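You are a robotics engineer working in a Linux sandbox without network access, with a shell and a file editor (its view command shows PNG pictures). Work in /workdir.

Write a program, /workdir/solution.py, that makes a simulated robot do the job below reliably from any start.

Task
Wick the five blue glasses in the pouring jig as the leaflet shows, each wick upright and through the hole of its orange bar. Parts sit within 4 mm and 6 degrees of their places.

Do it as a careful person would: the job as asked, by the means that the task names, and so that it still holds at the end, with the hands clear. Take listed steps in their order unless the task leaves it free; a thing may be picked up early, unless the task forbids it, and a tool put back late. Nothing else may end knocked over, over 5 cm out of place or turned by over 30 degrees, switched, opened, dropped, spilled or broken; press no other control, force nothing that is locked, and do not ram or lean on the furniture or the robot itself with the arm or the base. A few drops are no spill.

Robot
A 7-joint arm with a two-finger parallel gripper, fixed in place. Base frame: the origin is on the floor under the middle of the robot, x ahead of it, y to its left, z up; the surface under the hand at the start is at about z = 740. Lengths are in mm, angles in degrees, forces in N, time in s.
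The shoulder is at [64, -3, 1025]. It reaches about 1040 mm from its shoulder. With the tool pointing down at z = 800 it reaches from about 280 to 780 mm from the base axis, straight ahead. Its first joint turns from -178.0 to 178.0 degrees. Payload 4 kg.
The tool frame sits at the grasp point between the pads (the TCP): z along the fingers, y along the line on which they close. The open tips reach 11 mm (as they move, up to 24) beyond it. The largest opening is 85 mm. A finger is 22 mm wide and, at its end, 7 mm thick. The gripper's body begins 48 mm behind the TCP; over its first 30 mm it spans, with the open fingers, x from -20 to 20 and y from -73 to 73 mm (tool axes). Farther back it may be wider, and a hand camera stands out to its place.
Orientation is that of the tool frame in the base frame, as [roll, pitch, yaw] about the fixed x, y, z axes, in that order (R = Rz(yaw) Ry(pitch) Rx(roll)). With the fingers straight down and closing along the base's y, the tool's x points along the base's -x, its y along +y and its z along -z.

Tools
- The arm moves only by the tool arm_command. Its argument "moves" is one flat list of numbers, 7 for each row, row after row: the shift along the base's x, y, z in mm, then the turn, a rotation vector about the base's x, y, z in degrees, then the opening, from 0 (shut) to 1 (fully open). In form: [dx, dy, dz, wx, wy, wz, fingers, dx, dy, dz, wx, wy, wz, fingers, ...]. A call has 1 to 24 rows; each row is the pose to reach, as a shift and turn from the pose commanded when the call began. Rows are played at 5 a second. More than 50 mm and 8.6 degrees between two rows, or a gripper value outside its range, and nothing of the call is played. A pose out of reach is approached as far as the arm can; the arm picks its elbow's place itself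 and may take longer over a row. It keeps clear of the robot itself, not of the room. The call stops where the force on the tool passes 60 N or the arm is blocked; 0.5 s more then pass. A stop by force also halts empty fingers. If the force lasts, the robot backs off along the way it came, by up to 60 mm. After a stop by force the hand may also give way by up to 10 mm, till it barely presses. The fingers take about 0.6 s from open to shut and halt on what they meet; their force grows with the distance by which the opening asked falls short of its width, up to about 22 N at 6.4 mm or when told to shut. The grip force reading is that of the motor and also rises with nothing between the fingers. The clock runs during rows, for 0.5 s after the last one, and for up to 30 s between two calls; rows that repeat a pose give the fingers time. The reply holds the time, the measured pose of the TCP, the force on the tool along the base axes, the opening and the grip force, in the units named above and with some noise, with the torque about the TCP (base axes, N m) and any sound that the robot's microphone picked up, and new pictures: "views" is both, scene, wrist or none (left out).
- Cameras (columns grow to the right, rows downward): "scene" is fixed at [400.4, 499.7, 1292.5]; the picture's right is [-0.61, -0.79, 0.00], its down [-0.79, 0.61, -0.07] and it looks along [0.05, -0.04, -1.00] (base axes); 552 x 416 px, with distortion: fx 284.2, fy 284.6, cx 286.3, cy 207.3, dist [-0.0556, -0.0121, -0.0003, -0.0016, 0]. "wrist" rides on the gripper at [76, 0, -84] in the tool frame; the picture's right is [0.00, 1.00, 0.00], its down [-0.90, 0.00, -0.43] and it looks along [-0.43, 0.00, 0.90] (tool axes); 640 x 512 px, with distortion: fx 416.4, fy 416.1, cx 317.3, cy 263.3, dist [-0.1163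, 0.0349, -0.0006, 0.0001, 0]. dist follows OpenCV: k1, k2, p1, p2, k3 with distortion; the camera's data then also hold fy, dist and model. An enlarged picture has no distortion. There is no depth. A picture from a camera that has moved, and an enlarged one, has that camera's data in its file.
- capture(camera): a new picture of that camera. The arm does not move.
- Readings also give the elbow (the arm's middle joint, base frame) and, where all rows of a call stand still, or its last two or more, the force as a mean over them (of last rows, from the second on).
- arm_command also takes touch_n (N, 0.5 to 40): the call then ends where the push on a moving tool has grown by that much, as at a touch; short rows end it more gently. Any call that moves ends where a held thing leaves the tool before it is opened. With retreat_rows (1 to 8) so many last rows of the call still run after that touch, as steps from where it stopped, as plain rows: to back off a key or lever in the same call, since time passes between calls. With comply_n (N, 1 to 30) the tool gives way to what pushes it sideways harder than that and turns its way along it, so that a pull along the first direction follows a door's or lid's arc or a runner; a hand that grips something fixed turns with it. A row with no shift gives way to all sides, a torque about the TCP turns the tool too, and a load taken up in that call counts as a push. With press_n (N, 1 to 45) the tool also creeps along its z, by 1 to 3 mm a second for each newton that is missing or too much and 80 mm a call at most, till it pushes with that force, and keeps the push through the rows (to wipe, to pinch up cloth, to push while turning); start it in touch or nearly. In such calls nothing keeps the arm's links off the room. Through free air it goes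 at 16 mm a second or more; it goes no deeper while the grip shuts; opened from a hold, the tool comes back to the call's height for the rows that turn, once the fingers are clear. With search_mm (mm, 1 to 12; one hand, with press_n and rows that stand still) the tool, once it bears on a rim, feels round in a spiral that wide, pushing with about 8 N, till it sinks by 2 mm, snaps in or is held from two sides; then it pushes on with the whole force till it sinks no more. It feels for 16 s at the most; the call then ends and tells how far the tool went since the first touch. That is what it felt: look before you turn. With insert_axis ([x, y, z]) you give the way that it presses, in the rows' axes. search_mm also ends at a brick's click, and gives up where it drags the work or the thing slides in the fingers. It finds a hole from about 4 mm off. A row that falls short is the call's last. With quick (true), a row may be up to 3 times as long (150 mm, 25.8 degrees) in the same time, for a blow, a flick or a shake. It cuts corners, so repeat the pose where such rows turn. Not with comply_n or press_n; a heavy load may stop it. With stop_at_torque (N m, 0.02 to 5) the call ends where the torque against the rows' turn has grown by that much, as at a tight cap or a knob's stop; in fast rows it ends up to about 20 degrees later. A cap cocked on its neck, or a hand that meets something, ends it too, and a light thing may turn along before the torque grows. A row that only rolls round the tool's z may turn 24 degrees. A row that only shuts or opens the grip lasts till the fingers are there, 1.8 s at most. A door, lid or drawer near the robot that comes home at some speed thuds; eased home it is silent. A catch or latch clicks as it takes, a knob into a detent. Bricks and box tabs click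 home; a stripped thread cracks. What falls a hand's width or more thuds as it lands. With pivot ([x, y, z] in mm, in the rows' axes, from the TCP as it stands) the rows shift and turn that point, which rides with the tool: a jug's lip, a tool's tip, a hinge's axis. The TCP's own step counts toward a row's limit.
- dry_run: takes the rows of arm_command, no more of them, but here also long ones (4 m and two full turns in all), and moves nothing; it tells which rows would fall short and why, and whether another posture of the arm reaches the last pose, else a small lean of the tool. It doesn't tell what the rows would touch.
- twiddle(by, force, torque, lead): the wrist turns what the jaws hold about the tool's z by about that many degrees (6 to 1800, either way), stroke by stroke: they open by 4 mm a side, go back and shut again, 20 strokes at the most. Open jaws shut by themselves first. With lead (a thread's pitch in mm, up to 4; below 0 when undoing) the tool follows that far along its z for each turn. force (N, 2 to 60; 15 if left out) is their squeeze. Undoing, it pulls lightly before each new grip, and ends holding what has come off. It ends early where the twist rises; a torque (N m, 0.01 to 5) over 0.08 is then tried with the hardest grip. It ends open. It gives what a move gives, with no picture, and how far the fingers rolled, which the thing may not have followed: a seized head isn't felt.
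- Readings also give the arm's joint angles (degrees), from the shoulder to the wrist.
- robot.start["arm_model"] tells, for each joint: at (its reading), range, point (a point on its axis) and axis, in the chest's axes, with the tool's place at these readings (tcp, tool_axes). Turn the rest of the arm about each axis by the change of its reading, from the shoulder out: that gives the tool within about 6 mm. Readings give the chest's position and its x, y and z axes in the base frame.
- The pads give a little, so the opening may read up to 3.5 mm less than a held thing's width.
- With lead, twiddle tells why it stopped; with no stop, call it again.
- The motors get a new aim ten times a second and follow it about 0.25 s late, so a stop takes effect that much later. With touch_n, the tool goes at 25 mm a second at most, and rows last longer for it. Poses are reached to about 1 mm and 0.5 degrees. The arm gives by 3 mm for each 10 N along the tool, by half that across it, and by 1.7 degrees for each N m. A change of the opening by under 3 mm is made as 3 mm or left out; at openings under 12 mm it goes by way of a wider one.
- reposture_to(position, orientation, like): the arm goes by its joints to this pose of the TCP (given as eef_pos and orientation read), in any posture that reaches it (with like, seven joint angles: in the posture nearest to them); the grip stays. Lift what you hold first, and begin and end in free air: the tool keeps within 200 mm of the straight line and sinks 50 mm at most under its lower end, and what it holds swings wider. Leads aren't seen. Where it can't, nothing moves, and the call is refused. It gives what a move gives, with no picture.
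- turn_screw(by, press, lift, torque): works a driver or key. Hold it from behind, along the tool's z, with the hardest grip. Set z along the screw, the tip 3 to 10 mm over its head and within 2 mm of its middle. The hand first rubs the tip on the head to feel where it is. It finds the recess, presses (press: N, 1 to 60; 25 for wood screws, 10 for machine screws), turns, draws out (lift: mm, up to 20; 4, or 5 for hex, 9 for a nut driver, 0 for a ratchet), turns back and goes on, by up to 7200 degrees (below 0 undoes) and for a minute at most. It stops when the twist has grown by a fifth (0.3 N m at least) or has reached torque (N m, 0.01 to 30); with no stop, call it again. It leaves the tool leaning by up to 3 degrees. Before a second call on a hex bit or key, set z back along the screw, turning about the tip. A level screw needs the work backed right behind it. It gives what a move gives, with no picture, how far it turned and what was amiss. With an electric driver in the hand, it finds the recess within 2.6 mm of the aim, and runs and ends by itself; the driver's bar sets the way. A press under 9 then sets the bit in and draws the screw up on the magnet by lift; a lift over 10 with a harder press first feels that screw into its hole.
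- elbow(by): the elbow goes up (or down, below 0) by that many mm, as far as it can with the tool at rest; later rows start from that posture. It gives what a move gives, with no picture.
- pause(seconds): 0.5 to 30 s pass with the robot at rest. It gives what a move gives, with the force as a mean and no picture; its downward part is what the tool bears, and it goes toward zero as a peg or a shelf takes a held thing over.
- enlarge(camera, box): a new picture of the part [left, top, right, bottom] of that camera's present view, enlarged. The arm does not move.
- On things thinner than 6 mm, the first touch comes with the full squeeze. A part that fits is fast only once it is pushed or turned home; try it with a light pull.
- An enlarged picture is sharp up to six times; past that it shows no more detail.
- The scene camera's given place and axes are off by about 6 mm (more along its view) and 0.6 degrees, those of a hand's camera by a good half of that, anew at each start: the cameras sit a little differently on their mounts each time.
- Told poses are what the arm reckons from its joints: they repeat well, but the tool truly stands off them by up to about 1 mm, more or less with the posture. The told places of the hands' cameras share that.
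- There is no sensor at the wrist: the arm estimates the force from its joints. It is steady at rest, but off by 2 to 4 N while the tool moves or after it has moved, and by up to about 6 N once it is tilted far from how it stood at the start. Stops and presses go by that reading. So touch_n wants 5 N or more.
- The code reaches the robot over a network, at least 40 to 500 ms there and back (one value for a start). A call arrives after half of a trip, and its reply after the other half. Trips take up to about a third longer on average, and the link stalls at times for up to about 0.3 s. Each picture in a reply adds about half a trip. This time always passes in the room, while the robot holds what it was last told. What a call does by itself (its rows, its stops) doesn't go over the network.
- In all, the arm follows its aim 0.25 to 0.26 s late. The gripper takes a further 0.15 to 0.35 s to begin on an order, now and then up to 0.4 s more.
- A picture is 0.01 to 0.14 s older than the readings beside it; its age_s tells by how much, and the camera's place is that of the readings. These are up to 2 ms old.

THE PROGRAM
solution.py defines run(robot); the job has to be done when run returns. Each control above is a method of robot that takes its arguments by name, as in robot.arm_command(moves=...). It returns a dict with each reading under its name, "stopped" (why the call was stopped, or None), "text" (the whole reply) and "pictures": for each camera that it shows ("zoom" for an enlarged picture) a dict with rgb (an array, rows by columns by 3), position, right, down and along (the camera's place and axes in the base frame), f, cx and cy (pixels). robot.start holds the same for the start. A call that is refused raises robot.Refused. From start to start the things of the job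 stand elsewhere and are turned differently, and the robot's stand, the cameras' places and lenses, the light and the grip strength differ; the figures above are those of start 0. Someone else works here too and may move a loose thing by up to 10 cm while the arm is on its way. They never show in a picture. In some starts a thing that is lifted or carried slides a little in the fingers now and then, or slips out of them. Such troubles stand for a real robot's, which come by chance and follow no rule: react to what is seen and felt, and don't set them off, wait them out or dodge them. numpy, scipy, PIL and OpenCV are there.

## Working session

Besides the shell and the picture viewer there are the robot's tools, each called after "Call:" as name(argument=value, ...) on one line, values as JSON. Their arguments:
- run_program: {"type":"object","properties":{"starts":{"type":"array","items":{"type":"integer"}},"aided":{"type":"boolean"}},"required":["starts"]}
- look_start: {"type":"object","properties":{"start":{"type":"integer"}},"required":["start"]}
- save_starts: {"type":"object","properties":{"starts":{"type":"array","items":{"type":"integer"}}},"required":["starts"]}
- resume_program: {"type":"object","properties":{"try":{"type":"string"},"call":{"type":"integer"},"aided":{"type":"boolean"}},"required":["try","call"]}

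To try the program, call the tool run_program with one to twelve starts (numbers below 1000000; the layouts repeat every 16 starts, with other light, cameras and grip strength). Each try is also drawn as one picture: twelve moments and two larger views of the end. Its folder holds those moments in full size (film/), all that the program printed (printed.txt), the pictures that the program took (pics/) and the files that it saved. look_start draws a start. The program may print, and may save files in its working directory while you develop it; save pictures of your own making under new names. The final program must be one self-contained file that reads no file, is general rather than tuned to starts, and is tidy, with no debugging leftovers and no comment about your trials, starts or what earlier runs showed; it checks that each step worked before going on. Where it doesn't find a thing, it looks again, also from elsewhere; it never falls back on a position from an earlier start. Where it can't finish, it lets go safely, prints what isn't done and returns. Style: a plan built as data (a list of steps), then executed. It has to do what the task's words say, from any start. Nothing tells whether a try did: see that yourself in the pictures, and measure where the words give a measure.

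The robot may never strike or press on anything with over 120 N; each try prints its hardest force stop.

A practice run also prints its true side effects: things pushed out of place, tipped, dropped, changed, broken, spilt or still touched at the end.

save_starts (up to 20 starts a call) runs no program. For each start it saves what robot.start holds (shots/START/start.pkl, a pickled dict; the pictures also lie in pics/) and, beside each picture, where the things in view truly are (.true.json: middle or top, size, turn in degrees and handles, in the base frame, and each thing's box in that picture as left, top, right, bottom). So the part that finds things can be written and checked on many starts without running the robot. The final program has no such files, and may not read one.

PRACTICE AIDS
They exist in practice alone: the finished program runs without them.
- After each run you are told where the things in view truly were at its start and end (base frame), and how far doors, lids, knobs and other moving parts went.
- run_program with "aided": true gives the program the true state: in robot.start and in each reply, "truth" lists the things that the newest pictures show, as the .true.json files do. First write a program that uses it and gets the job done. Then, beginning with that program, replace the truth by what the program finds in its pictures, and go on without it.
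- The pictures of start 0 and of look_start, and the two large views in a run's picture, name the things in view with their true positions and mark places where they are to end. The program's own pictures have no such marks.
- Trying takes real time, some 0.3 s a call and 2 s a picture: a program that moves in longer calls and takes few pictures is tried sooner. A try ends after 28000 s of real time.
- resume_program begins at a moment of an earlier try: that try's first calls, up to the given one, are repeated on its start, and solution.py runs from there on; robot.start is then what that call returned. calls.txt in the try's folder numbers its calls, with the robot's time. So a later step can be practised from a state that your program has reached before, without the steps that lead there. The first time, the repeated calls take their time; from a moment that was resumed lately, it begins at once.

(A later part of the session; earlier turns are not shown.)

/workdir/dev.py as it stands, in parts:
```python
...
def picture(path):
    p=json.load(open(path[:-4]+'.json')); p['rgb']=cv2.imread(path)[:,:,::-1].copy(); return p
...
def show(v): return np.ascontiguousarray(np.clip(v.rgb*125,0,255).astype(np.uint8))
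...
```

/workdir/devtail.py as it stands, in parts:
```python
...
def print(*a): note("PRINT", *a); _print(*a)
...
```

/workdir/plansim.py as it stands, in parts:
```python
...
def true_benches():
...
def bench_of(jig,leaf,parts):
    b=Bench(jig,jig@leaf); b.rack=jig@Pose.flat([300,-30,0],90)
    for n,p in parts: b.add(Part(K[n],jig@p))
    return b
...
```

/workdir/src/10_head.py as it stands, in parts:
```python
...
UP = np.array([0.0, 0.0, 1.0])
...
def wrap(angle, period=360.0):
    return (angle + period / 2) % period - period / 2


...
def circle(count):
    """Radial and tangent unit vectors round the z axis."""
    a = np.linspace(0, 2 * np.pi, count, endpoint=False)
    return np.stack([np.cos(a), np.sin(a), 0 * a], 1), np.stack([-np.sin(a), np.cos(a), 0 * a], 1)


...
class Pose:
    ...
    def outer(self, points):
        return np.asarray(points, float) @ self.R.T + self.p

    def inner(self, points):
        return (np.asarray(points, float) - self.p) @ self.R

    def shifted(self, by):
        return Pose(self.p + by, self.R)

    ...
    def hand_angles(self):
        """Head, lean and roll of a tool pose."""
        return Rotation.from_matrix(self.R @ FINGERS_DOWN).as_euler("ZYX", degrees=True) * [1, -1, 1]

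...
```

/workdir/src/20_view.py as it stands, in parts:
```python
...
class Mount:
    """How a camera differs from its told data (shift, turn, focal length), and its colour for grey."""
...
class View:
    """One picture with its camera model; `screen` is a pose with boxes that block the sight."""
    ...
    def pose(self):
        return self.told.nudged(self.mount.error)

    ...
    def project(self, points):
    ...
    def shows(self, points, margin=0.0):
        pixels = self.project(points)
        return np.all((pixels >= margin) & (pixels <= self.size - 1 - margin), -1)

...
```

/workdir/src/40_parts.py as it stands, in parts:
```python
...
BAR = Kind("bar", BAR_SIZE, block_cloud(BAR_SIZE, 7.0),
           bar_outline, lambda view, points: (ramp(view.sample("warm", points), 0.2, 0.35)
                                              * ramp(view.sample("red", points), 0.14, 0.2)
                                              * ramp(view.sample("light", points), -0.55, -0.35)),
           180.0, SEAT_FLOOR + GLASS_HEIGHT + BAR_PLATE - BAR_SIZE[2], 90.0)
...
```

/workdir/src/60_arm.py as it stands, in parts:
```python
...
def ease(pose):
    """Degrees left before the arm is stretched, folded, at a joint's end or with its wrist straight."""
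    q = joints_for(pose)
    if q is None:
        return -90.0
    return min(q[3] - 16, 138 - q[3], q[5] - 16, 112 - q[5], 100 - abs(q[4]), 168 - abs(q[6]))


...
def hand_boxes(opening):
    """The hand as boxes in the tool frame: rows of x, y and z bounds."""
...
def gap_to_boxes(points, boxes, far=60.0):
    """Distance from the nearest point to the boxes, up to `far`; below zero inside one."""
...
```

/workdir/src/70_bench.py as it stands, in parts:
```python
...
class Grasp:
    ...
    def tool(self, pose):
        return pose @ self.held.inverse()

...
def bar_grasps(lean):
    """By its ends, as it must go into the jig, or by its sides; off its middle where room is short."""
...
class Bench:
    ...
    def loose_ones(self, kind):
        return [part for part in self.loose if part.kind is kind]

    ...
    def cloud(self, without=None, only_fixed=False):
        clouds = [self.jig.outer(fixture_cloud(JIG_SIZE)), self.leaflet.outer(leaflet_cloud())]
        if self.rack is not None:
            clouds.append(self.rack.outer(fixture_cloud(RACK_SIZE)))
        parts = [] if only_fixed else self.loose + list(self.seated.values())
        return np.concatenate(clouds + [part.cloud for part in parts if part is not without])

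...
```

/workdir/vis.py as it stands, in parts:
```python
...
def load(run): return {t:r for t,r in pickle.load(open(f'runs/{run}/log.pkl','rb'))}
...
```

```bash
cd /workdir && cat src/80_job.py src/90_run.py; cat devtail.py
```

```text
# ---------------------------------------------------------------- the job

SAFE_Z = TABLE_Z + 322
SURVEY = ((-280, -40), (0, -40), (300, -40), (-380, -120), (380, -120), (-170, -130), (170, -130),
          (-330, 90), (330, 90))
SHIFT_ALLOWED, TURN_ALLOWED = 2.5, 3.0


class Job:
    """The things that the plan's steps ask of the robot. A step that is already done does nothing."""

    def __init__(self, robot):
        self.arm = Arm(robot)
        self.bench = None
        self.part = self.grasp = None
        self.checked = set()

    # -------- moving

    def travel(self, goal):
        load = self.part and Part(self.part.kind, self.grasp.held)
        way = self.bench.route(self.arm.aim, goal, self.arm.opening, load)
        self.arm.go(*way, step=30.0 if load else 42.0)

    def close_up(self, part, slack):
        view = self.arm.look()
        return self.arm.look_at(view, np.concatenate([part.cloud + slack * way for way in circle(4)[0]]))

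    @staticmethod
    def overlook(jig, along, back):
        return camera_aimed(jig.outer([along, back, 0]), 430, jig.yaw + 90, 25)

    # -------- finding the jig

    def find_jig(self):
        """Find the jig and the leaflet, and measure on the jig how the hand's camera is mounted."""
        if self.bench is not None:
            return
        arm = self.arm
        jig, views = self.sweep_for_jig()
        for along in (300, -280):
            arm.go(self.overlook(jig, along, -40))
            views.append(arm.look())
        jig = self.calibrate(views, jig)
        self.bench = Bench(jig, seek_leaflet(views, jig)[0])
        self.take_stock(views)
        for along, head in ((-130, 180), (130, 0)):
            self.travel(camera_aimed(jig.outer([along, -10, JIG_SIZE[2]]), 235, jig.yaw + head, 0))
            views.append(arm.look())
        self.bench.jig = self.calibrate(views, jig)
        note("mount", arm.mount.error.round(4).tolist(), self.bench.jig)
        self.take_stock(views)

    def sweep_for_jig(self):
        """Look round from high up until the jig shows, and once more from straight in front of it."""
        def glance(pose):
            arm.go(pose)
            arm.mount = Mount()
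            view = arm.look()
            return (*seek_jig(view), view)

        arm = self.arm
        arm.go(Pose(at_height(arm.aim.p, max(SAFE_Z, arm.aim.p[2])), arm.aim.R))
        first = bearing(arm.aim.p)
        for head in sorted(np.arange(-90, 91, 22.5), key=lambda head: abs(head - 0.6 * first)):
            jig, score, view = glance(camera_aimed(at_height(630 * level(head), TABLE_Z), 430, head, 25))
            for _ in range(2):
                if score > 0.45 and ease(self.overlook(jig, 0, -40)) > 0:
                    aimed_at = jig.p
                    jig, score, view = glance(self.overlook(jig, 0, -40))
                    if score > 0.72 and apart(jig.p, aimed_at) < 80:
                        return jig, [view]
        raise Trouble("cannot find the jig")

    @staticmethod
    def calibrate(views, jig):
        jig, share = fit_edges(views, jig_outline, jig, [10, 10, 0.01, 0.01, 0.01, 3], [12, 6, 3, 1.5, 1],
                               mount_spread=[3, 3, 6, 0.35, 0.35, 0.35, 0.006])
        if share < 0.6:
            raise Trouble("the jig's outline does not fit the pictures")
        return Pose.flat(at_height(jig.p, TABLE_Z), jig.yaw)

    # -------- finding the parts

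    def take_stock(self, views):
        """List anew the loose parts that these views show."""
        bench = self.bench
        leaflet, score = seek_leaflet(views, bench.jig)
        if score > 0.5:
            bench.leaflet = leaflet
        if bench.rack is None:
            rack, score = max((seek_rack(view) for view in views), key=lambda found: found[1])
            if score > 0.62:
                bench.rack = rack
        if bench.rack is not None:
            bench.rack, _ = fit_edges(views, rack_outline, bench.rack, STANDING, [5, 2.5, 1.5])
        bench.loose = []
        for kind in KINDS:
            found = [sighting for view in views for sighting in self.sightings(kind, view)]
            for pose, share in sorted(found, key=lambda sighting: -sighting[1]):
                if (share > 0.55 and self.missing(kind) > 0
                        and all(apart(pose.p, other.pose.p) > 0.85 * kind.size[1] for other in bench.parts(kind))):
                    bench.add(Part(kind, pose))

    def sightings(self, kind, view):
        bench = self.bench
        if kind is WICK:
            spots = [] if bench.rack is None else bench.pockets()
            return [locate(kind, view, spot, 4) for spot in spots if view.shows(spot, 12)]
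        found = [locate(kind, view, at_height(spot, TABLE_Z), 28) for spot in patches(kind, view)
                 if not behind_leaflet(view, bench.leaflet, spot)]
        return [(pose, share) for pose, share in found
                if np.any(np.abs(bench.jig.inner(pose.p)[:2]) > JIG_SIZE[:2] / 2 + 5) and on_table(view, pose.p)]

    def missing(self, kind):
        return COUNT - len(self.bench.parts(kind)) - (self.part is not None and self.part.kind is kind)

    def survey(self):
        """Look over the table from more and more places, until all the parts are accounted for."""
        views = []
        self.arm.grip(OPEN, rows=1)
        for along, back in SURVEY:
            self.travel(self.overlook(self.bench.jig, along, back))
            views.append(self.arm.look())
            if len(views) >= 3:
                self.take_stock(views)
                if not any(map(self.missing, KINDS)):
                    return

    def find_parts(self):
        if self.part is None and any(map(self.missing, KINDS)):
            self.survey()

    def sight(self, part, radius):
        """Where a part truly stands, from a close look; None if it is not about where it was."""
        pose, share = locate(part.kind, self.close_up(part, radius + 4), part.pose.p, radius)
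        note("sight", part.kind.name, pose, share)
        return nearest_alike(part.kind, pose, part.pose) if share > 0.6 else None

    # -------- handling

    def take(self, parts, place):
        """Close the fingers on the handiest of these parts."""
        arm, bench = self.arm, self.bench
        for _ in range(3):
            part, grasp = bench.best_grasp(parts, place, arm.aim)
            if part is None:
                raise Trouble("no part for this step is within reach")
            arm.opening = grasp.opening
            self.travel(grasp.tool(part.pose).shifted(HOVER * UP))
            before, pose = part.pose, self.sight(part, 12)
            if pose is None:
                raise Trouble(f"the {part.kind.name} is not where it was seen")
            part.pose = pose
            if apart(pose.p, before.p) < 6 and abs(wrap(pose.yaw - before.yaw)) < 8:
                break
        tool = grasp.tool(part.pose)
        arm.go(tool.shifted(HOVER * UP), settle=0)
        if arm.lower(tool, 5.0) > 2:
            raise Trouble(f"the fingers met something on the way to a {part.kind.name}")
        arm.grip(0 if part.kind is WICK else grasp.width - 10)
        note("grip", part.kind.name, arm.pose, arm.width)
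        if not grasp.matches(arm.width):
            arm.grip(grasp.opening)
            raise Trouble(f"the fingers did not close on the {part.kind.name}")
        bench.forget(part)
        self.part, self.grasp = part, grasp

    def fetch(self, parts, place):
        self.take(parts, place)
        self.arm.rise(HOVER)
        self.check_hold()

    def check_hold(self):
        """Make sure that the part is in the hand, and measure how it sits there."""
        arm, kind = self.arm, self.part.kind
        if not self.grasp.matches(arm.width):
            raise Trouble(f"the {kind.name} is not in the hand")
        view = self.close_up(Part(kind, arm.pose @ self.grasp.held), 14)
        held, share = locate_held(kind, view, arm.pose, self.grasp.held)
        note("held", kind.name, self.grasp.held.inverse() @ held, share, arm.pose @ held, arm.width)
        if share > 0.8:
            self.grasp.held = held

    def put(self, place):
        """Carry the held part to a place and set it down there; returns the part."""
        arm, bench, grasp = self.arm, self.bench, self.grasp
        cost, place = bench.best_placing(self.part.kind, grasp, place, bench.cloud())
        if not np.isfinite(cost):
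            raise Trouble(f"there is no room to put the {self.part.kind.name} down")
        self.travel(grasp.tool(place).shifted(HOVER * UP))
        self.check_hold()
        arm.go(grasp.tool(place).shifted(HOVER * UP), settle=1)
        if arm.lower(grasp.tool(place).shifted(8 * UP), 5.0) > 2:
            raise Trouble(f"the {self.part.kind.name} met something above its place")
        return self.set_down(place)

    def set_down(self, place):
        """Lower the held part the last bit until it bears, let go and draw back; returns the part."""
        arm, part, grasp = self.arm, self.part, self.grasp
        high = arm.lower(grasp.tool(place).shifted(-9 * UP), 1.5, near=11.5) - 9
        note("put", part.kind.name, arm.pose @ grasp.held, high)
        if high > 4:
            raise Trouble(f"the {part.kind.name} met something above its place")
        arm.grip(grasp.opening)
        part.pose, self.part, self.grasp = place, None, None
        self.bench.add(part)
        arm.rise(HOVER)
        return part

    def park(self):
        """Stand the held part on the table, so that it can be taken in another way."""
        spot = self.bench.free_spot(self.part.kind, self.grasp, self.arm.aim.p)
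        if spot is None:
            raise Trouble(f"there is no room to park the {self.part.kind.name}")
        part = self.put(spot)
        part.pose = Pose(at_height(part.pose.p, TABLE_Z), part.pose.R)

    def make_room(self):
        """Move any bar that the glasses and wicks would later shut in."""
        bench = self.bench
        for part in bench.loose_ones(BAR) if self.part is None and not bench.seated else ():
            if not bench.within_reach(part) and bench.best_grasp([part], part.pose, self.arm.aim)[0]:
                self.fetch([part], part.pose)
                self.park()

    def seat(self, kind, seat):
        """Bring a part to its place at one of the jig's seats, and see that it sits right."""
        bench, place = self.bench, self.bench.place_of(kind, seat)
        if (kind, seat) not in bench.seated:
            for _ in range(3):
                if self.part is None:
                    self.fetch(bench.loose_ones(kind), place)
                if self.can_place(kind, place):
                    break
                self.park()
            else:
                raise Trouble(f"found no hold by which the {kind.name} goes to its place")
            bench.settle(self.put(place), seat)
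        for _ in range(3):
            if (kind, seat) in self.checked or self.inspect(kind, seat):
                self.checked.add((kind, seat))
                return
            self.adjust(kind, seat)
        raise Trouble(f"the {kind.name} does not stay in the middle of its place")

    def can_place(self, kind, place):
        return (self.part.kind is kind and self.grasp.fits_jig
                and np.isfinite(self.bench.best_placing(kind, self.grasp, place, self.bench.cloud())[0]))

    def inspect(self, kind, seat):
        """Measure a seated part; returns whether it is close enough to its place."""
        bench, place, part = self.bench, self.bench.place_of(kind, seat), self.bench.seated[kind, seat]
        heads = sorted((bench.jig.yaw, bench.jig.yaw + 180), key=lambda head: abs(wrap(head - self.arm.aim.hand_angles()[0])))
        for head in heads:
            self.travel(camera_aimed(bench.place_of(WICK, seat).p, 270, head, 12))
            view = self.close_up(Part(GLASS, bench.place_of(GLASS, seat)), 25)
            pose, share = locate(kind, view, place.p, 10)
            rod = fit_edges([view], rod_outline, bench.place_of(WICK, seat), [2, 2, 0.01, 1.5, 1.5, 0.01], [3, 1.2])
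            note("inspect", kind.name, place.inverse() @ pose, share, place.inverse() @ rod[0], rod[1])
            if share > 0.8 and (kind is GLASS or rod[1] > 0.6):
                part.pose = nearest_alike(kind, pose, place)
                turned = abs(wrap(part.pose.yaw - place.yaw)) if kind.symmetry else 0.0
                return apart(pose.p, place.p) < SHIFT_ALLOWED and turned < TURN_ALLOWED
        bench.forget(part)
        raise Trouble(f"the {kind.name} does not sit in its place")

    def adjust(self, kind, seat):
        """Ease a seated part over to the middle of its place."""
        place, part = self.bench.place_of(kind, seat), self.bench.seated[kind, seat]
        note("ADJUST", kind.name, seat)
        self.take([part], place)
        place = nearest_alike(kind, place, part.pose)
        self.arm.go(self.arm.aim.shifted(4 * UP), self.grasp.tool(place).shifted(4 * UP))
        self.bench.settle(self.set_down(place), seat)

    # -------- mishaps and the end

    def recover(self):
        """Get the hand up into free air after a mishap, and find out how things stand."""
        arm = self.arm
        arm.grip(arm.opening, rows=3)
        if self.part is not None and not self.grasp.matches(arm.width):
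            self.part = self.grasp = None
        if arm.aim.p[2] < TABLE_Z + 160:
            arm.rise(HOVER)
        if self.part is not None:
            self.check_hold()
        elif self.bench is not None:
            self.survey()

    def let_go(self):
        """Put down what the hand holds: on a free spot, or failing that right where it is."""
        if self.part is not None:
            try:
                self.park()
            except Trouble:
                self.arm.lower(Pose(at_height(self.arm.aim.p, TABLE_Z), self.arm.aim.R), 3.0)
                self.arm.grip(self.grasp.opening)
                self.part = self.grasp = None
                self.arm.rise(HOVER)

    def withdraw(self):
        """End with the hand well above the work."""
        if self.bench is not None:
            self.travel(self.overlook(self.bench.jig, 0, -100))


# ---------------------------------------------------------------- the plan

@dataclass(frozen=True)
class Step:
    title: str
    action: Callable
    arguments: tuple = ()
    tries: int = 5


PLAN = [
    Step("find the jig", Job.find_jig, tries=2),
    Step("find the parts", Job.find_parts),
    Step("make room round the jig", Job.make_room),
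    *[Step(f"{kind.name} at seat {seat + 1}", Job.seat, (kind, seat))
      for kind in KINDS for seat in reversed(range(COUNT))],
    Step("take the hand away", Job.withdraw),
]


def work_through(job, mishaps):
    """Do the plan's steps in order, from the top again after a mishap; returns the steps left undone."""
    failures, step = Counter(), PLAN[0]
    while True:
        try:
            if failures:
                job.recover()
            for step in PLAN:
                step.action(job, *step.arguments)
            return []
        except mishaps as mishap:
            print(f"{step.title}: {mishap}")
            failures[step] += 1
            if failures[step] >= step.tries:
                return [later for later in PLAN[PLAN.index(step):] if later.arguments not in job.checked]


def run(robot):
    job, mishaps = Job(robot), (Trouble, robot.Refused)
    undone = work_through(job, mishaps)
    if not undone:
        print("Done.")
        return
    for action in (job.let_go, job.withdraw):
        try:
            action()
        except mishaps as mishap:
            print(f"while giving up: {mishap}")
    print("Not done:", "; ".join(step.title for step in undone))


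# ---- development log (not part of the final program)
import time as _time, json as _json, traceback as _tb
_S = {"t": 0, "n": 0, "truth": [], "f": None}
def _fmt(a):
    if isinstance(a, Pose):
        return "[%.1f %.1f %.1f|%.1f %.1f %.1f]" % (*a.p, *Rotation.from_matrix(a.R).as_euler("xyz", degrees=True))
    return "%.2f" % a if isinstance(a, (float, np.floating)) else str(a)
def note(*a):
    if _S["f"]:
        _S["f"].write("#%d t%.0f " % (_S["n"], _S["t"]) + " ".join(map(_fmt, a)) + "\n"); _S["f"].flush()
class _Spy:
    def __init__(s, r): s.r = r; s.start = r.start; s.Refused = r.Refused; s.log = open("truth.log", "w")
    def __getattr__(s, name):
        def call(**k):
            r = getattr(s.r, name)(**k); _S["n"] += 1; _S["t"] = r.get("t", _S["t"])
            if r.get("stopped") and "as much as was asked" not in r["stopped"]: note("STOP", r["stopped"])
            extra = {q: r[q] for q in r if "sound" in q or "heard" in q}
            if extra: note("SOUND", extra)
            s.log.write(_json.dumps([_S["n"], name, _S["t"], r.get("eef_pos"), r.get("orientation"), r.get("width"), r.get("wrist_force"), r.get("joint angles"), r.get("stopped"), r.get("truth") if name in ("capture", "enlarge") else None]) + "\n"); s.log.flush()
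            return r
        return call
_run, _print = run, print
def print(*a): note("PRINT", *a); _print(*a)
def run(robot):
    _S["f"] = open("notes.txt", "w"); t = _time.time()
    try: _run(_Spy(robot))
    except Exception: note(_tb.format_exc()); raise
    finally: note("real time", _time.time() - t, "cpu", _time.process_time())
```

```bash
cd /workdir && cat plansim.py t25.py t26.py rep.py dev.py; ls runs | tail -20; ls runs/013_start30; cat runs/013_start30/printed.txt
```

```text
from lays import *
import sys,time
def true_benches():
    out={}
    for s,T in sorted(layouts().items()):
        W=[t for t in T if 'long wick' in t['name']]; yaw=W[0]['yaw']; c=np.mean([t['centre'] for t in W],0)
        jig=Pose.flat(at_height(c,740)-turn('z',yaw)@[300,-30,0],yaw)
        lf=[t for t in T if 'leaflet' in t['name']]
        leaf=jig.inverse()@(Pose.flat(at_height(lf[0]['centre'],740),lf[0]['yaw'])@Pose.flat([0,-72.5,0],0)) if lf else Pose.flat([0,70,0],0)
        parts=[(k.name,jig.inverse()@Pose.flat(at_height(t['centre'],t['centre'][2]//1*0+(744 if k is WICK else 740)),t['yaw']+90*(k is BAR))) for k,n in((GLASS,'flower glass'),(WICK,'long wick'),(BAR,'centring bar')) for t in T if n in t['name']]
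        out[s]=(jig,leaf,parts)
    return out
K={k.name:k for k in(GLASS,WICK,BAR)}
def bench_of(jig,leaf,parts):
    b=Bench(jig,jig@leaf); b.rack=jig@Pose.flat([300,-30,0],90)
    for n,p in parts: b.add(Part(K[n],jig@p))
    return b
if __name__=='__main__':
    B=true_benches()
    for s,(jig,leaf,parts) in B.items():
        st=pickle.load(open(f'shots/{s}/start.pkl','rb'))
        print(s,jig.p[:2].round(),'hand',jig.inner(st['eef_pos']).round(),'brg %d'%(bearing(jig.p)-bearing(st['eef_pos'])),'leaf',leaf.p[:2].round(),round(leaf.yaw),'bars',' '.join('%d,%d,%d'%(*p.p[:2],wrap(p.yaw,180)) for n,p in parts if n=='bar'))
    jig,leaf,parts=B[6]; b=bench_of(jig,leaf,[(n,p) for n,p in parts if n=='bar' and p.p[0]<-150 and p.p[1]>-70])
    for k in (GLASS,WICK,BAR):
        for q in range(5):
            if (k,q)!=(BAR,0): b.seated[k,q]=Part(k,b.place_of(k,q))
    part=b.loose[0]; cloud=b.cloud(part); rows=[]
    for g in grasps(BAR):
        t=g.tool(part.pose); bx=hand_boxes(g.opening)
        rows.append((min(gap_to_boxes(t.shifted(r*UP).inner(cloud),bx,25) for r in np.linspace(0,70,6)),min(ease(t),ease(t.shifted(70*UP))),g.width,*t.hand_angles()[:2],t.outer(box_corners(bx))[:,2].min()))
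    print(np.array(sorted(rows,key=lambda r:-r[0])[:10]))
from plansim import *
B=true_benches()
def sim(b,verbose=False):
    hand=Job.overlook(b.jig,0,-40); ev=[]
    def fetch(parts,place):
        nonlocal hand
        part,g=b.best_grasp(parts,place,hand)
        if part is None: raise Trouble('unreachable '+str([b.jig.inner(p.pose.p).round().tolist() for p in parts]))
        t=g.tool(part.pose).shifted(HOVER*UP); b.route(hand,t,g.opening); hand=t; b.forget(part); return part,g
    def put(part,g,place):
        nonlocal hand
        c,pl=b.best_placing(part.kind,g,place,b.cloud()); t=g.tool(pl).shifted(HOVER*UP); b.route(hand,t,g.opening,Part(part.kind,g.held)); hand=t; part.pose=pl; b.add(part)
    def park(part,g):
        sp=b.free_spot(part.kind,g,hand.p)
        if sp is None: raise Trouble('no spot')
        put(part,g,sp); part.pose=Pose(at_height(part.pose.p,740),part.pose.R); ev.append('park%s'%b.jig.inner(part.pose.p)[:2].round())
    try:
        for part in b.loose_ones(BAR):
            if not b.within_reach(part) and b.best_grasp([part],part.pose,hand)[0]: ev.append('early%s'%b.jig.inner(part.pose.p)[:2].round()); park(*fetch([part],part.pose))
        for kind in KINDS:
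            for seat in reversed(range(5)):
                place=b.place_of(kind,seat)
                for _ in range(3):
                    part,g=fetch(b.loose_ones(kind),place)
                    if g.fits_jig and np.isfinite(b.best_placing(kind,g,place,b.cloud())[0]): break
                    park(part,g)
                else: raise Trouble('no hold')
                put(part,g,place); b.settle(part,seat)
                head=min((b.jig.yaw,b.jig.yaw+180),key=lambda h:abs(wrap(h-hand.hand_angles()[0])))
                t=camera_aimed(b.place_of(WICK,seat).p,270,head,12); b.route(hand,t,g.opening); hand=t
    except Trouble as e:
        ev.append('FAIL %s'%e); tb=e.__traceback__
        while tb.tb_next: tb=tb.tb_next
        L=tb.tb_frame.f_locals
        if 'goal' in L: ev.append([(b.jig.inner(q.p).round().tolist(),unwound_angles(q).round().tolist(),round(ease(q)),round(L['gap'](q))) for q in (L['start'],L['goal'])]+[L['opening'],L['load'] and L['load'].kind.name])
    return ev
if __name__=='__main__':
    for s in map(int,sys.argv[1:]):
        t0=time.time(); print(s,sim(bench_of(*B[s])),round(time.time()-t0),flush=True)
from t25 import *
def random_bench(seed):
    g=np.random.default_rng(seed); jig=B[g.integers(16)][0]; _,leaf,parts=B[g.integers(16)]
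    b=bench_of(jig,leaf,[(n,p) for n,p in parts if n=='wick'])
    for n,p in parts:
        for _ in range(0 if n=='wick' else 300):
            q=Part(K[n],jig@Pose.flat(p.p+np.r_[g.normal(0,30,2),0],g.uniform(0,360))); u,v,_=jig.inner(q.pose.p)
            c=b.cloud()[:,:2]; from scipy.spatial import cKDTree
            if cKDTree(c).query(q.cloud[:,:2])[0].min()>12 and abs(u)<420 and -185<v<170 and np.hypot(*q.pose.p[:2])<950 and not(abs(u-leaf.p[0])<230 and v>leaf.p[1]) and not (abs(u)<190 and abs(v)<40): b.add(q); break
    return b
if __name__=='__main__':
  for s in range(*map(int,sys.argv[1:])):
    b=random_bench(s); n=len(b.loose)
    if n==15: print(s,b.jig.p[:2].round(),sim(b),flush=True)
"""compact report of a run: odd events only"""
import sys,glob,json,re,numpy as np
def wrap(a,p): return (a+p/2)%p-p/2
for d in sorted(sum([glob.glob(f'/workdir/runs/{a}*') for a in sys.argv[1:]],[]),key=lambda d:(d.split('_')[0],int(d.split('start')[1].split('_')[0]))):
    print('==',d.split('/')[-1])
    try: log={r[0]:r for r in map(json.loads,open(d+'/truth.log'))}
    except Exception: log={}
    for l in open(d+'/notes.txt'):
        w=l.split(); 
        if len(w)<3 or not l.startswith('#'): print('   ',l.rstrip()[:160]); continue
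        n=int(w[0][1:]); P=[np.array(list(map(float,re.split('[ |]',m)))) for m in re.findall(r'\[([-\d. |]+)\]',l)]
        rest=re.sub(r'\[[^]]*\]','',l).split()[4:]
        if w[2]=='held':
            sh=float(rest[0]); e=P[0]; odd=sh<0.8 or abs(e[3:5]).max()>2.2 or (w[3]!='wick' and abs(e[5])>2.5) or abs(e[:3]).max()>2.6
            T=[t for t in (log.get(n,[0]*10)[9] or []) if w[3] in t['name']]; tr=''
            if T and len(P)>1:
                from scipy.spatial.transform import Rotation as R
                h={'glass':30,'wick':50,'bar':7.5}[w[3]]; M=R.from_euler('xyz',P[1][3:],degrees=True).as_matrix(); c=P[1][:3]+h*M[:,2]
                t=min(T,key=lambda t:np.linalg.norm(t['centre']-c)); err=c-t['centre']; tilt=np.degrees(np.arccos(M[2,2]))
                dy=wrap(P[1][5]-t['yaw']-90*(w[3]=='bar'),{'glass':45,'wick':1e-3,'bar':180}[w[3]])
                tr=' err %s tilt %.1f/%s dyaw %.1f'%(err.round(1),tilt,t['tilt'],dy); odd|=sh>0.8 and (abs(err[:2]).max()>2 or abs(tilt-t['tilt'])>2 or abs(dy)>2.2)
            if odd: print('  ',w[0],'held',w[3],e,sh,tr)
        elif w[2]=='sight':
            if float(rest[0])<0.8: print('  ',l.rstrip())
        elif w[2]=='put':
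            if abs(float(rest[0]))>2: print('  ',l.rstrip())
        elif w[2]=='inspect':
            e=P[0]
            if float(rest[0])<0.85 or np.hypot(*e[:2])>2.5 or (w[3]!='wick' and abs(wrap(e[5],45))>2.5) or (w[3]!='glass' and float(rest[1])<0.8): print('  ',l.rstrip())
        elif w[2] not in('grip','mount'): print('  ',l.rstrip()[:200])
import glob,json,pickle,os,cv2,numpy as np
for f in sorted(glob.glob('/workdir/src/*.py')): exec(compile(open(f).read(),f,'exec'))
np.set_printoptions(suppress=True,precision=2,linewidth=200)
def picture(path):
    p=json.load(open(path[:-4]+'.json')); p['rgb']=cv2.imread(path)[:,:,::-1].copy(); return p
def rdir(n): return glob.glob(f'/workdir/runs/{n:03d}_*')[0]
def rpic(n,k): return picture(glob.glob(f'{rdir(n)}/pics/{k:03d}_[wz]*.png')[0])
def show(v): return np.ascontiguousarray(np.clip(v.rgb*125,0,255).astype(np.uint8))
def dots(im,v,P,col=(0,255,0),r=1):
    for q in v.project(np.asarray(P,float).reshape(-1,3)):
        if abs(q).max()<5000: cv2.circle(im,(int(round(q[0]*4)),int(round(q[1]*4))),r*4,col,-1,cv2.LINE_AA,2)
    return im
from vis import sheet
def wview(path,m,width=85):
    p=picture(path); v=View(p,m)
    c=Pose(CAMERA_AT,np.column_stack([[0,1,0],unit(np.array([-.903,0,-.43])),unit(CAMERA_LOOKS)]))
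    v.screen=(v.told@c.inverse(),hand_boxes(width)[:7]); return v
def surveyed():
    for s,e,p,R in pickle.load(open('/workdir/cal.pkl','rb')):
        d=f'runs/007_start{s}'; m=Mount(); m.error=np.r_[e,0][:7]; F=sorted(glob.glob(d+'/pics/*_wrist.png'))[1:]; wview(F[1],m)
        yield s,[wview(f,m) for f in F],Pose(p,R),json.load(open(d+'/truth.json'))
def note(*a): pass
class Run:
    def __init__(s,name):
        s.d=glob.glob(f'/workdir/runs/{name}*')[0]; s.log={r[0]:r for r in map(json.loads,open(s.d+'/truth.log'))}
        F=sorted((int(os.path.basename(f).split('_')[0]),f) for f in glob.glob(s.d+'/pics/*.png'))
        s.files=dict(zip([k for k,r in s.log.items() if r[1] in('capture','enlarge')],[f for k,f in F if k>0]))
        s.mount=Mount(); s.view(min(k for k in s.files if k>0))
        for l in open(s.d+'/notes.txt'):
            if ' mount ' in l: s.mount.error=np.r_[eval(l.split(' mount ')[1].split(']')[0]+']'),0][:7]
    def row(s,n):
        while s.log[n][3] is None: n-=1
        return s.log[n]
    def tool(s,n): r=s.row(n); return Pose(np.array(r[3]),turn('xyz',r[4]))
    def view(s,n): return View({**picture(s.files[n]),'position':s.tool(n).outer(CAMERA_AT)},s.mount,(s.tool(n),hand_boxes(s.row(n)[5])[:7]))
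    def truth(s,n,name,near):
        return min([t for t in s.log[n][9] if name in t['name']],key=lambda t:np.linalg.norm(np.array(t['centre'])-near))
def overlay(v,outline,pose,col=(255,255,0),im=None):
    im=show(v) if im is None else im
    for g in outline(v,pose): 
        P=pose.outer(g[1]); dots(im,v,P[v.unscreened(P)],col)
    return im
012_start20
012_start22
012_start23
012_start24
012_start25
012_start26
012_start27
012_start28
013_start19
013_start22
013_start26
013_start29
013_start30
013_start31
013_start32
013_start33
013_start35
013_start37
013_start39
013_start40
calls.txt
film
film.png
notes.txt
pics
printed.txt
solution.py
truth.log
bar at seat 1: no part for this step is within reach
bar at seat 1: no part for this step is within reach
bar at seat 1: no part for this step is within reach
bar at seat 1: no part for this step is within reach
bar at seat 1: no part for this step is within reach
Not done: bar at seat 1; take the hand away
```

View /workdir/start0/pics/000_scene.png

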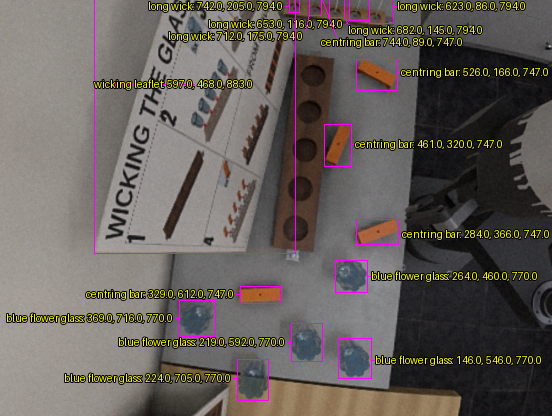

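View /workdir/runs/013_start30/film.png

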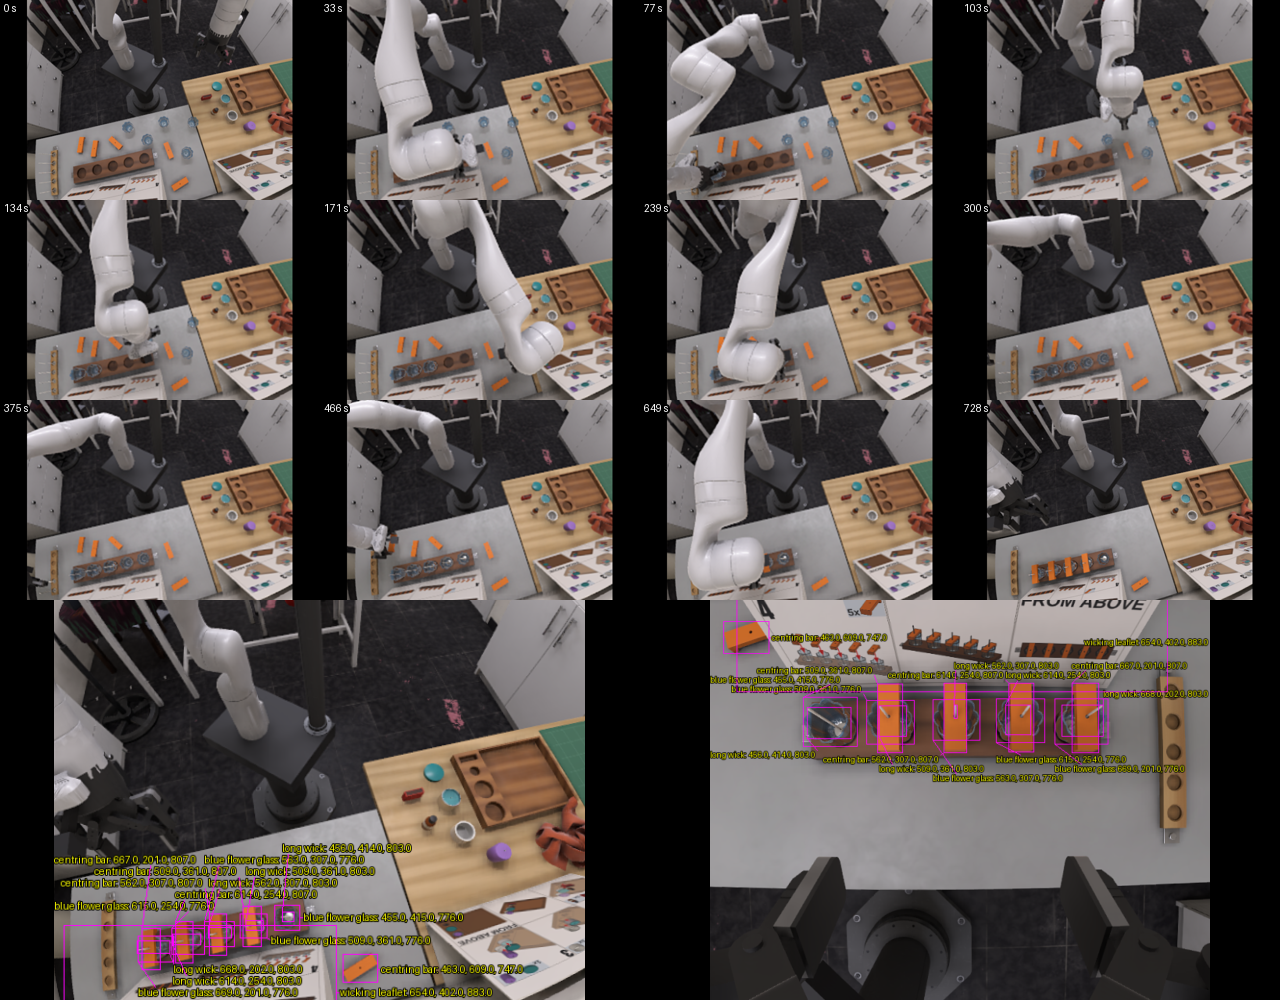

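```bash
cd /workdir && python plansim.py 2>&1 | head -20; python - <<'E'
from plansim import *
B=true_benches()
for s in (14,1):
    jig,leaf,parts=B[s]
    print(s,jig.p,jig.yaw,leaf.p,leaf.yaw)
    for n,p in parts: 
        if n!='wick': print('  ',n,p.p.round(),round(p.yaw),jig.outer(p.p).round(), round(np.hypot(*jig.outer(p.p)[:2])))
E
```

```text
0 [491. 379.] hand [ -87. -155.  242.] brg -8 leaf [ 4. 66.] -6 bars -279,50,-80 -137,-155,-63 174,-126,68 19,-63,-16 383,-26,40
1 [597. 202.] hand [-369. -114.  292.] brg -37 leaf [10. 64.] -7 bars -359,-82,2 -307,125,58 -57,-154,79 65,-85,-21 167,-74,1
2 [491. 379.] hand [  69. -111.  295.] brg 9 leaf [-11.  81.] -2 bars -177,-117,-1 26,-103,-51 158,-121,-64 283,-188,10 249,79,76
3 [597. 273.] hand [-432. -202.  246.] brg -46 leaf [-50.  77.] -3 bars -354,-43,-27 216,-136,-69 -64,-99,-36 227,108,-66 210,-31,55
4 [456. 343.] hand [ -25. -149.  288.] brg 0 leaf [-0. 83.] 0 bars -181,-178,34 185,-133,86 207,-58,5 241,22,-48 -37,-96,-46
5 [ 615. -130.] hand [-336. -149.  249.] brg -35 leaf [27. 58.] 0 bars -156,-105,-78 -73,-84,-32 42,-90,-24 69,-174,-54 209,-117,-47
6 [562. 237.] hand [ -31. -150.  282.] brg 3 leaf [-14.  64.] 3 bars -167,-58,-1 0,-77,-53 130,-100,40 -145,-140,54 374,-107,-68
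7 [527. 414.] hand [-378. -323.  261.] brg -47 leaf [-53.  52.] 0 bars -108,-110,-50 190,-110,-26 -224,-87,-67 66,-95,-71 368,-110,-75
8 [562. 379.] hand [ -14. -134.  286.] brg 1 leaf [34. 52.] 0 bars -37,-150,19 -145,-92,63 -56,-74,-32 66,-90,-39 346,150,81
9 [633. 237.] hand [-183. -130.  344.] brg -13 leaf [25. 79.] 3 bars -293,162,19 -126,-81,76 -181,-157,-81 -16,-145,80 208,-100,-78
10 [527. 343.] hand [  29. -220.  273.] brg 10 leaf [ 0. 83.] 0 bars 36,-91,-38 -136,-151,-1 211,-81,24 231,27,8 311,-163,23
11 [527. 343.] hand [-312. -193.  292.] brg -35 leaf [35. 55.] -2 bars -71,-174,-89 -278,-144,34 172,-163,-7 27,-93,54 372,-9,-80
12 [527. 414.] hand [  92. -149.  275.] brg 11 leaf [ 4. 66.] -5 bars 103,-111,28 -65,-106,-60 10,-140,65 210,-136,-78 376,-153,73
13 [597. 343.] hand [-385. -349.  338.] brg -48 leaf [ 0. 70.] 0 bars -235,-13,-86 -196,-146,-78 218,-160,45 -99,-112,84 125,-78,69
14 [562. 308.] hand [-367. -164.  269.] brg -38 leaf [-2. 60.] 0 bars -283,142,15 -268,-9,-81 -22,-103,-50 83,-100,77 153,-133,79
15 [597. 272.] hand [-375. -268.  347.] brg -43 leaf [-22.  52.] 1 bars -324,-37,-76 -85,-151,-80 81,-107,81 216,-110,47 -149,-122,-84
[[  20.31  -79.25   76.     43.     50.    744.69]
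 [  19.47  -79.33   76.     43.     40.    745.11]
 [  19.47  -79.33   76.   -137.    -40.    745.11]
 [  19.21  -11.31   76.   -137.    -10.    745.85]
14 [562.08 307.95 740.  ] -45.00000000000001 [-2.22 59.71  0.  ] 5.81353709964777e-16
   glass [-346.   23.    0.] 42 [334. 569. 740.] 660
   glass [-277. -140.    0.] 159 [267. 405. 740.] 485
   glass [-103. -156.    0.] -163 [379. 270. 740.] 465
   glass [-415. -104.    0.] 44 [195. 528. 740.] 563
   glass [-183.  -76.    0.] -8 [379. 384. 740.] 540
   bar [-284.  142.    0.] 15 [462. 609. 740.] 764
   bar [-269.  -10.    0.] -82 [365. 491. 740.] 612
   bar [ -22. -104.    0.] 129 [473. 250. 740.] 535
   bar [  83. -100.    0.] -103 [550. 178. 740.] 578
   bar [ 153. -134.    0.] -101 [576. 105. 740.] 585
1 [597.48 201.55 740.  ] -45.00000000000001 [ 9.59 64.49  0.  ] -6.999999999999992
   glass [-285. -158.    0.] 15 [284. 291. 740.] 407
   glass [-273.  -62.    0.] 82 [361. 351. 740.] 504
   glass [-116.  -70.    0.] 169 [466. 234. 740.] 521
   glass [-265.   17.    0.] 94 [422. 401. 740.] 582
   glass [-362.  -13.    0.] 34 [332. 448. 740.] 558
   bar [-359.  -83.    0.] 2 [285. 397. 740.] 489
   bar [-308.  126.    0.] 58 [469. 508. 740.] 691
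   bar [ -57. -154.    0.] 79 [448. 133. 740.] 467
   bar [ 65. -86.   0.] 158 [583.  95. 740.] 591
   bar [168. -75.   0.] -179 [663.  30. 740.] 664
```

```bash
cd /workdir && cat > t28.py <<'E'
from plansim import *
B=true_benches()
for s,idx in ((14,0),(1,1),(9,0),(8,4),(3,3),(2,4)):
    b=bench_of(*B[s]); part=b.loose_ones(BAR)[idx]; cloud=b.cloud(part); rows=[]
    print(s,b.jig.inner(part.pose.p).round())
    for lean in (0,5,10,15,20,25,30,40,50,-5,-10,-20,-30):
      for g in bar_grasps(lean):
        t=g.tool(part.pose); bx=hand_boxes(g.opening); e=min(ease(t),ease(t.shifted(70*UP)))
        if e>0: rows.append([g.width,lean,wrap(t.hand_angles()[0]-b.jig.yaw),g.penalty,e]+[gap_to_boxes(t.shifted(r*UP).inner(cloud),bx,25) for r in (0,28,56,70,100,135,170)])
    rows.sort(key=lambda r:-min(r[5:9])); print(np.array(rows[:5]).round(0))
E
python t28.py; python - <<'E'
import json
T=json.load(open('/workdir/shots/14/pics/000_scene.true.json')) if __import__('os').path.exists('/workdir/shots/14/pics/000_scene.true.json') else None
print([t for t in (T if isinstance(T,list) else T.get('things',T)) if 'leaf' in str(t)][:2] if T else __import__('os').listdir('/workdir/shots/14'))
E
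```

```text
14 [-284.  142.    0.]
[[ 76.   5. 105.   3.   9.  15.  15.  17.  18.  19.  10.   3.]
 [ 76.   5. 105.   2.  11.  14.  15.  17.  18.  16.   6.  -1.]
 [ 76.   5. 105.   0.  14.  13.  15.  17.  18.  12.   3.  -4.]
 [ 76.   5. 105.   2.  16.  13.  15.  17.  15.   8.   1.  -6.]
 [ 76.  10. 105.   2.  26.  13.  15.  17.  14.   6.  -0.  -6.]]
1 [-308.  126.    0.]
[[ 76.   0. 148.   0.  36.  25.  25.  25.  25.  25.  25.  25.]
 [ 76.   0. 148.   2.  35.  25.  25.  25.  25.  25.  25.  25.]
 [ 76.   0. 148.   2.  37.  25.  25.  25.  25.  25.  25.  25.]
 [ 76.   0. 148.   3.  35.  25.  25.  25.  25.  25.  25.  25.]
 [ 76.   0. 148.   3.  38.  25.  25.  25.  25.  25.  25.  25.]]
9 [-293.  162.    0.]
[[ 76.   5. 109.   2.   6.  25.  25.  25.  25.  25.  25.  25.]
 [ 76.   5. 109.   3.   2.  25.  25.  25.  25.  25.  25.  25.]
 [ 76.  10. 109.   3.  20.  25.  25.  25.  25.  25.  25.  25.]
 [ 24.  20.  19.   2.   3.  25.  25.  25.  25.  25.  25.  25.]
 [ 24.  20.  19.   3.   2.  25.  25.  25.  25.  25.  25.  25.]]
8 [347. 151.   0.]
[[ 24.  40.  81.   3.  12.  -1.  10.  20.  25.  25.  25.  25.]
 [ 24.  40.  81.   2.  17.  -8.  10.  14.  22.  25.  25.  25.]
 [ 24.  30.  81.   3.   5. -11.   3.  23.  25.  25.  25.  25.]
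 [ 24. -30. -99.   3.   5. -11.  -0.   1.  14.  25.  25.  25.]
 [ 24.  40.  81.   2.  15. -13.  -6.  12.  20.  25.  25.  25.]]
3 [227. 109.   0.]
[[ 24.  40. 114.   3.  15.   0.   0.  18.  17.  18.  23.  25.]
 [ 24.  30. 114.   2.   2.   0.   8.  19.  19.  21.  22.  25.]
 [ 24.  30. 114.   0.   6.   0.   2.  24.  25.  25.  25.  25.]
 [ 24. -30. -66.   0.   6.   0.   2.   5.  17.  25.  25.  25.]
 [ 24. -30. -66.   2.   2.  -0.   3.   3.  12.  21.  25.  25.]]
2 [250.  79.   0.]
[[  24.   25.   76.    3.    4.   -1.   -1.   10.   17.   25.   25.   25.]
 [  24.   20.   76.    2.   15.   -1.   -1.    7.   16.   23.   25.   25.]
 [  24.   25.   76.    2.    6.   -1.   -1.    7.   17.   23.   25.   25.]
 [  24.   10.   76.    3.   34.   -1.    2.    6.   16.   23.   25.   25.]
 [  24.  -20. -104.    2.    4.   -1.   -1.    7.   16.   23.   25.   25.]]
[]
```

```bash
cd /workdir && cat vis.py; python - <<'E'
from dev import *
import glob
F=[f for s in range(16) for f in glob.glob(f'/workdir/shots/{s}/pics/*scene.png')]
ims=[cv2.resize(cv2.imread(f),(414,312),interpolation=cv2.INTER_AREA) for f in F]
im=np.vstack([np.hstack(ims[i:i+4]) for i in range(0,16,4)])
cv2.imwrite('pics/a.png',im); print(im.shape)
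E
```

```text
import pickle,numpy as np,cv2
def load(run): return {t:r for t,r in pickle.load(open(f'runs/{run}/log.pkl','rb'))}
def pic(r): 
    p=r['pictures']; return p.get('zoom') or p.get('wrist') or p.get('scene')
def sheet(ims,name,cols=2,labels=None,scale=1):
    ims=[cv2.resize(np.ascontiguousarray(i),(int(640*scale),int(512*scale)),interpolation=cv2.INTER_AREA) for i in ims]
    if labels:
        for i,l in zip(ims,labels): cv2.putText(i,str(l),(4,16),0,.5,(255,255,0),1)
    while len(ims)%cols: ims.append(np.zeros_like(ims[0]))
    cv2.imwrite(f'pics/{name}.png',np.vstack([np.hstack(ims[k:k+cols]) for k in range(0,len(ims),cols)])[:,:,::-1])
(1248, 1656, 3)
```

View /workdir/pics/a.png

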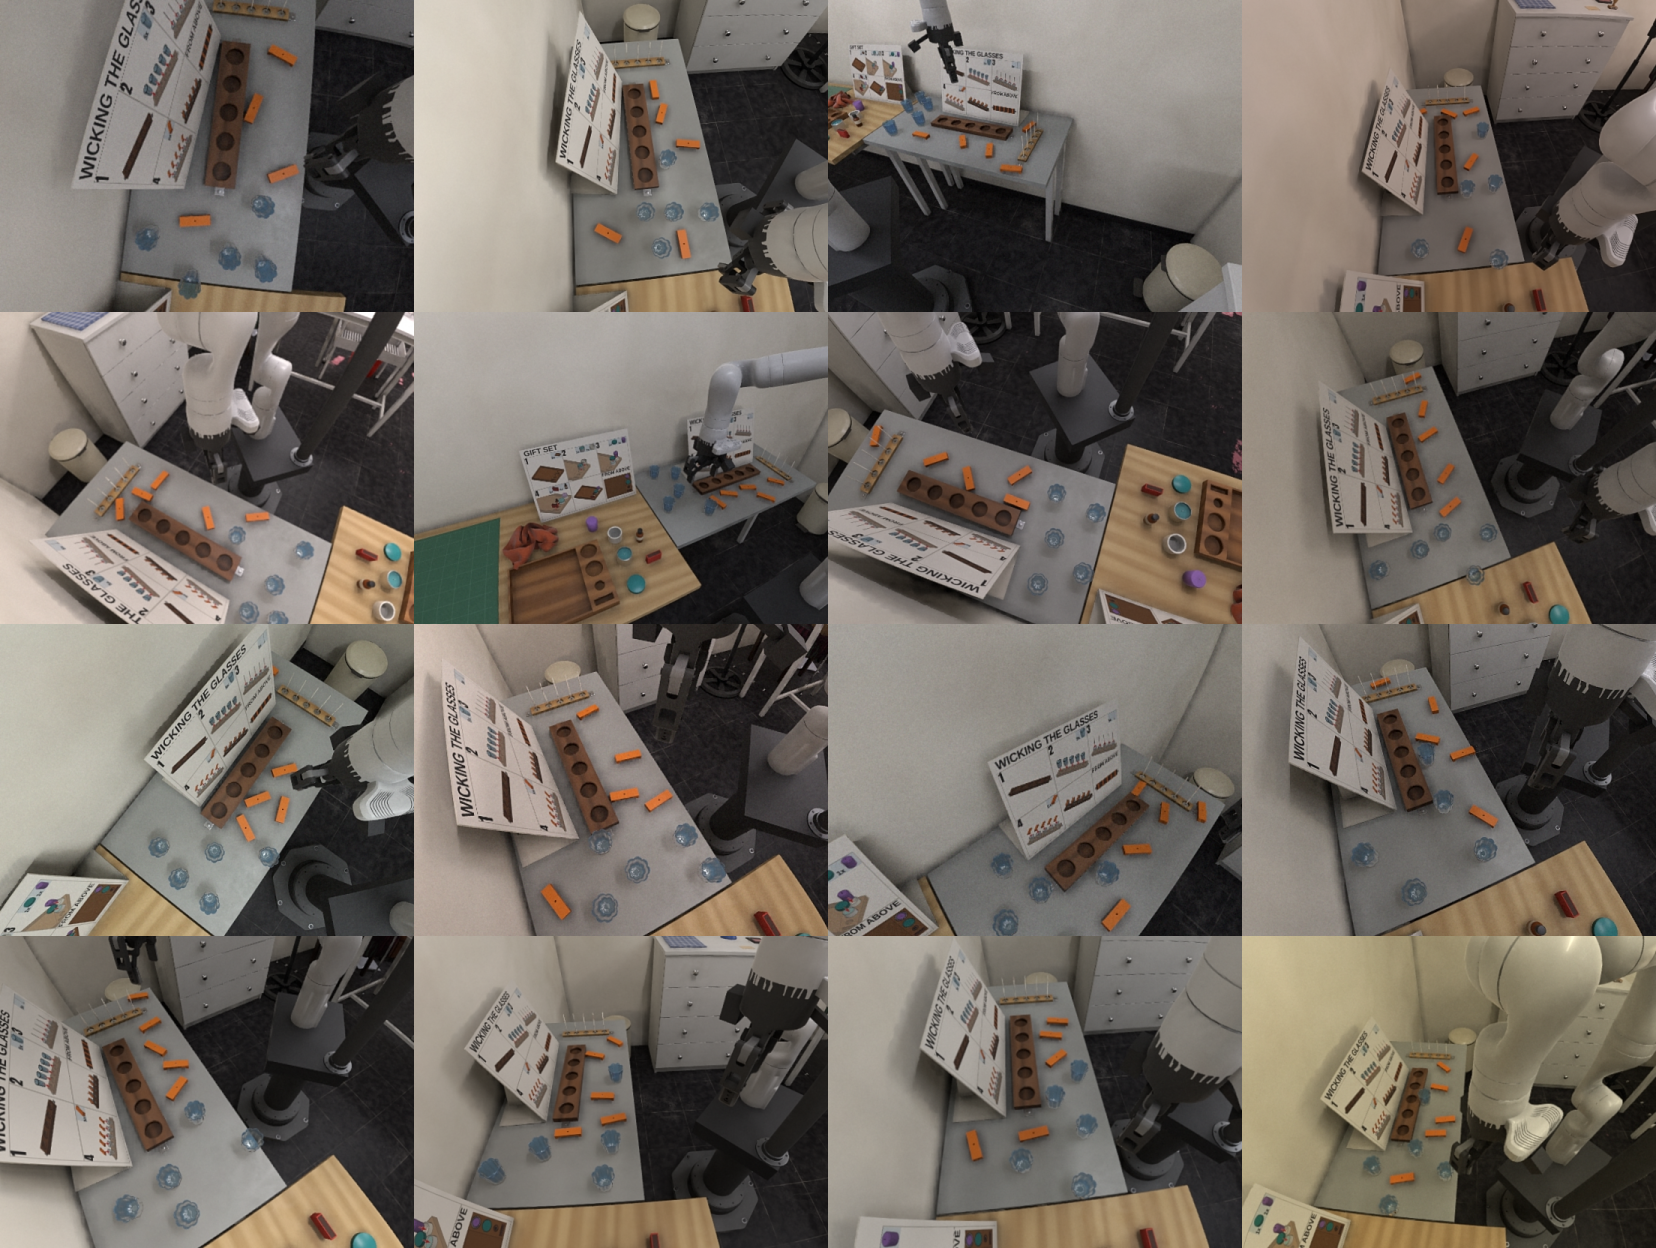

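```bash
cd /workdir && cat > t29.py <<'E'
from plansim import *
B=true_benches(); ims=[]
for s in (2,5,14,9):
    f=glob.glob(f'/workdir/shots/{s}/pics/*scene.png')[0]; v=View(picture(f),Mount()); jig=B[s][0]
    im=cv2.resize(show(v),None,fx=1.5,fy=1.5)
    def line(vv,z,col):
        P=jig.outer([[u,vv,z-740] for u in np.arange(-900,1500,25)])
        for q in v.project(P[v.shows(P)]): cv2.circle(im,(int(q[0]*1.5),int(q[1]*1.5)),1,col,-1)
    line(200,740,(255,0,0)); line(250,740,(0,255,0)); 
    for vv,c in ((200,(255,0,0)),(300,(0,255,255)),(400,(255,255,0))): line(vv,0,c)
    ims.append(cv2.resize(im,(828,624)))
cv2.imwrite('pics/a.png',np.vstack([np.hstack(ims[:2]),np.hstack(ims[2:])])[:,:,::-1])
E
python t29.py; grep -n "grip bar" runs/012_start25/notes.txt
```

```text
63:#231 t523 grip bar [393.5 252.6 760.0|-179.8 19.9 -36.9] 75.90
69:#252 t571 grip bar [516.9 145.7 758.5|179.7 -10.1 124.9] 75.90
75:#273 t617 grip bar [708.8 17.9 757.1|179.9 -0.2 -33.0] 75.90
81:#294 t666 grip bar [536.7 556.2 759.8|179.9 19.9 -116.2] 75.90
87:#317 t722 grip bar [484.6 268.6 766.0|179.8 -0.1 31.4] 23.90
92:#335 t761 grip bar [496.4 188.1 756.7|-179.9 -0.2 75.3] 75.90
```

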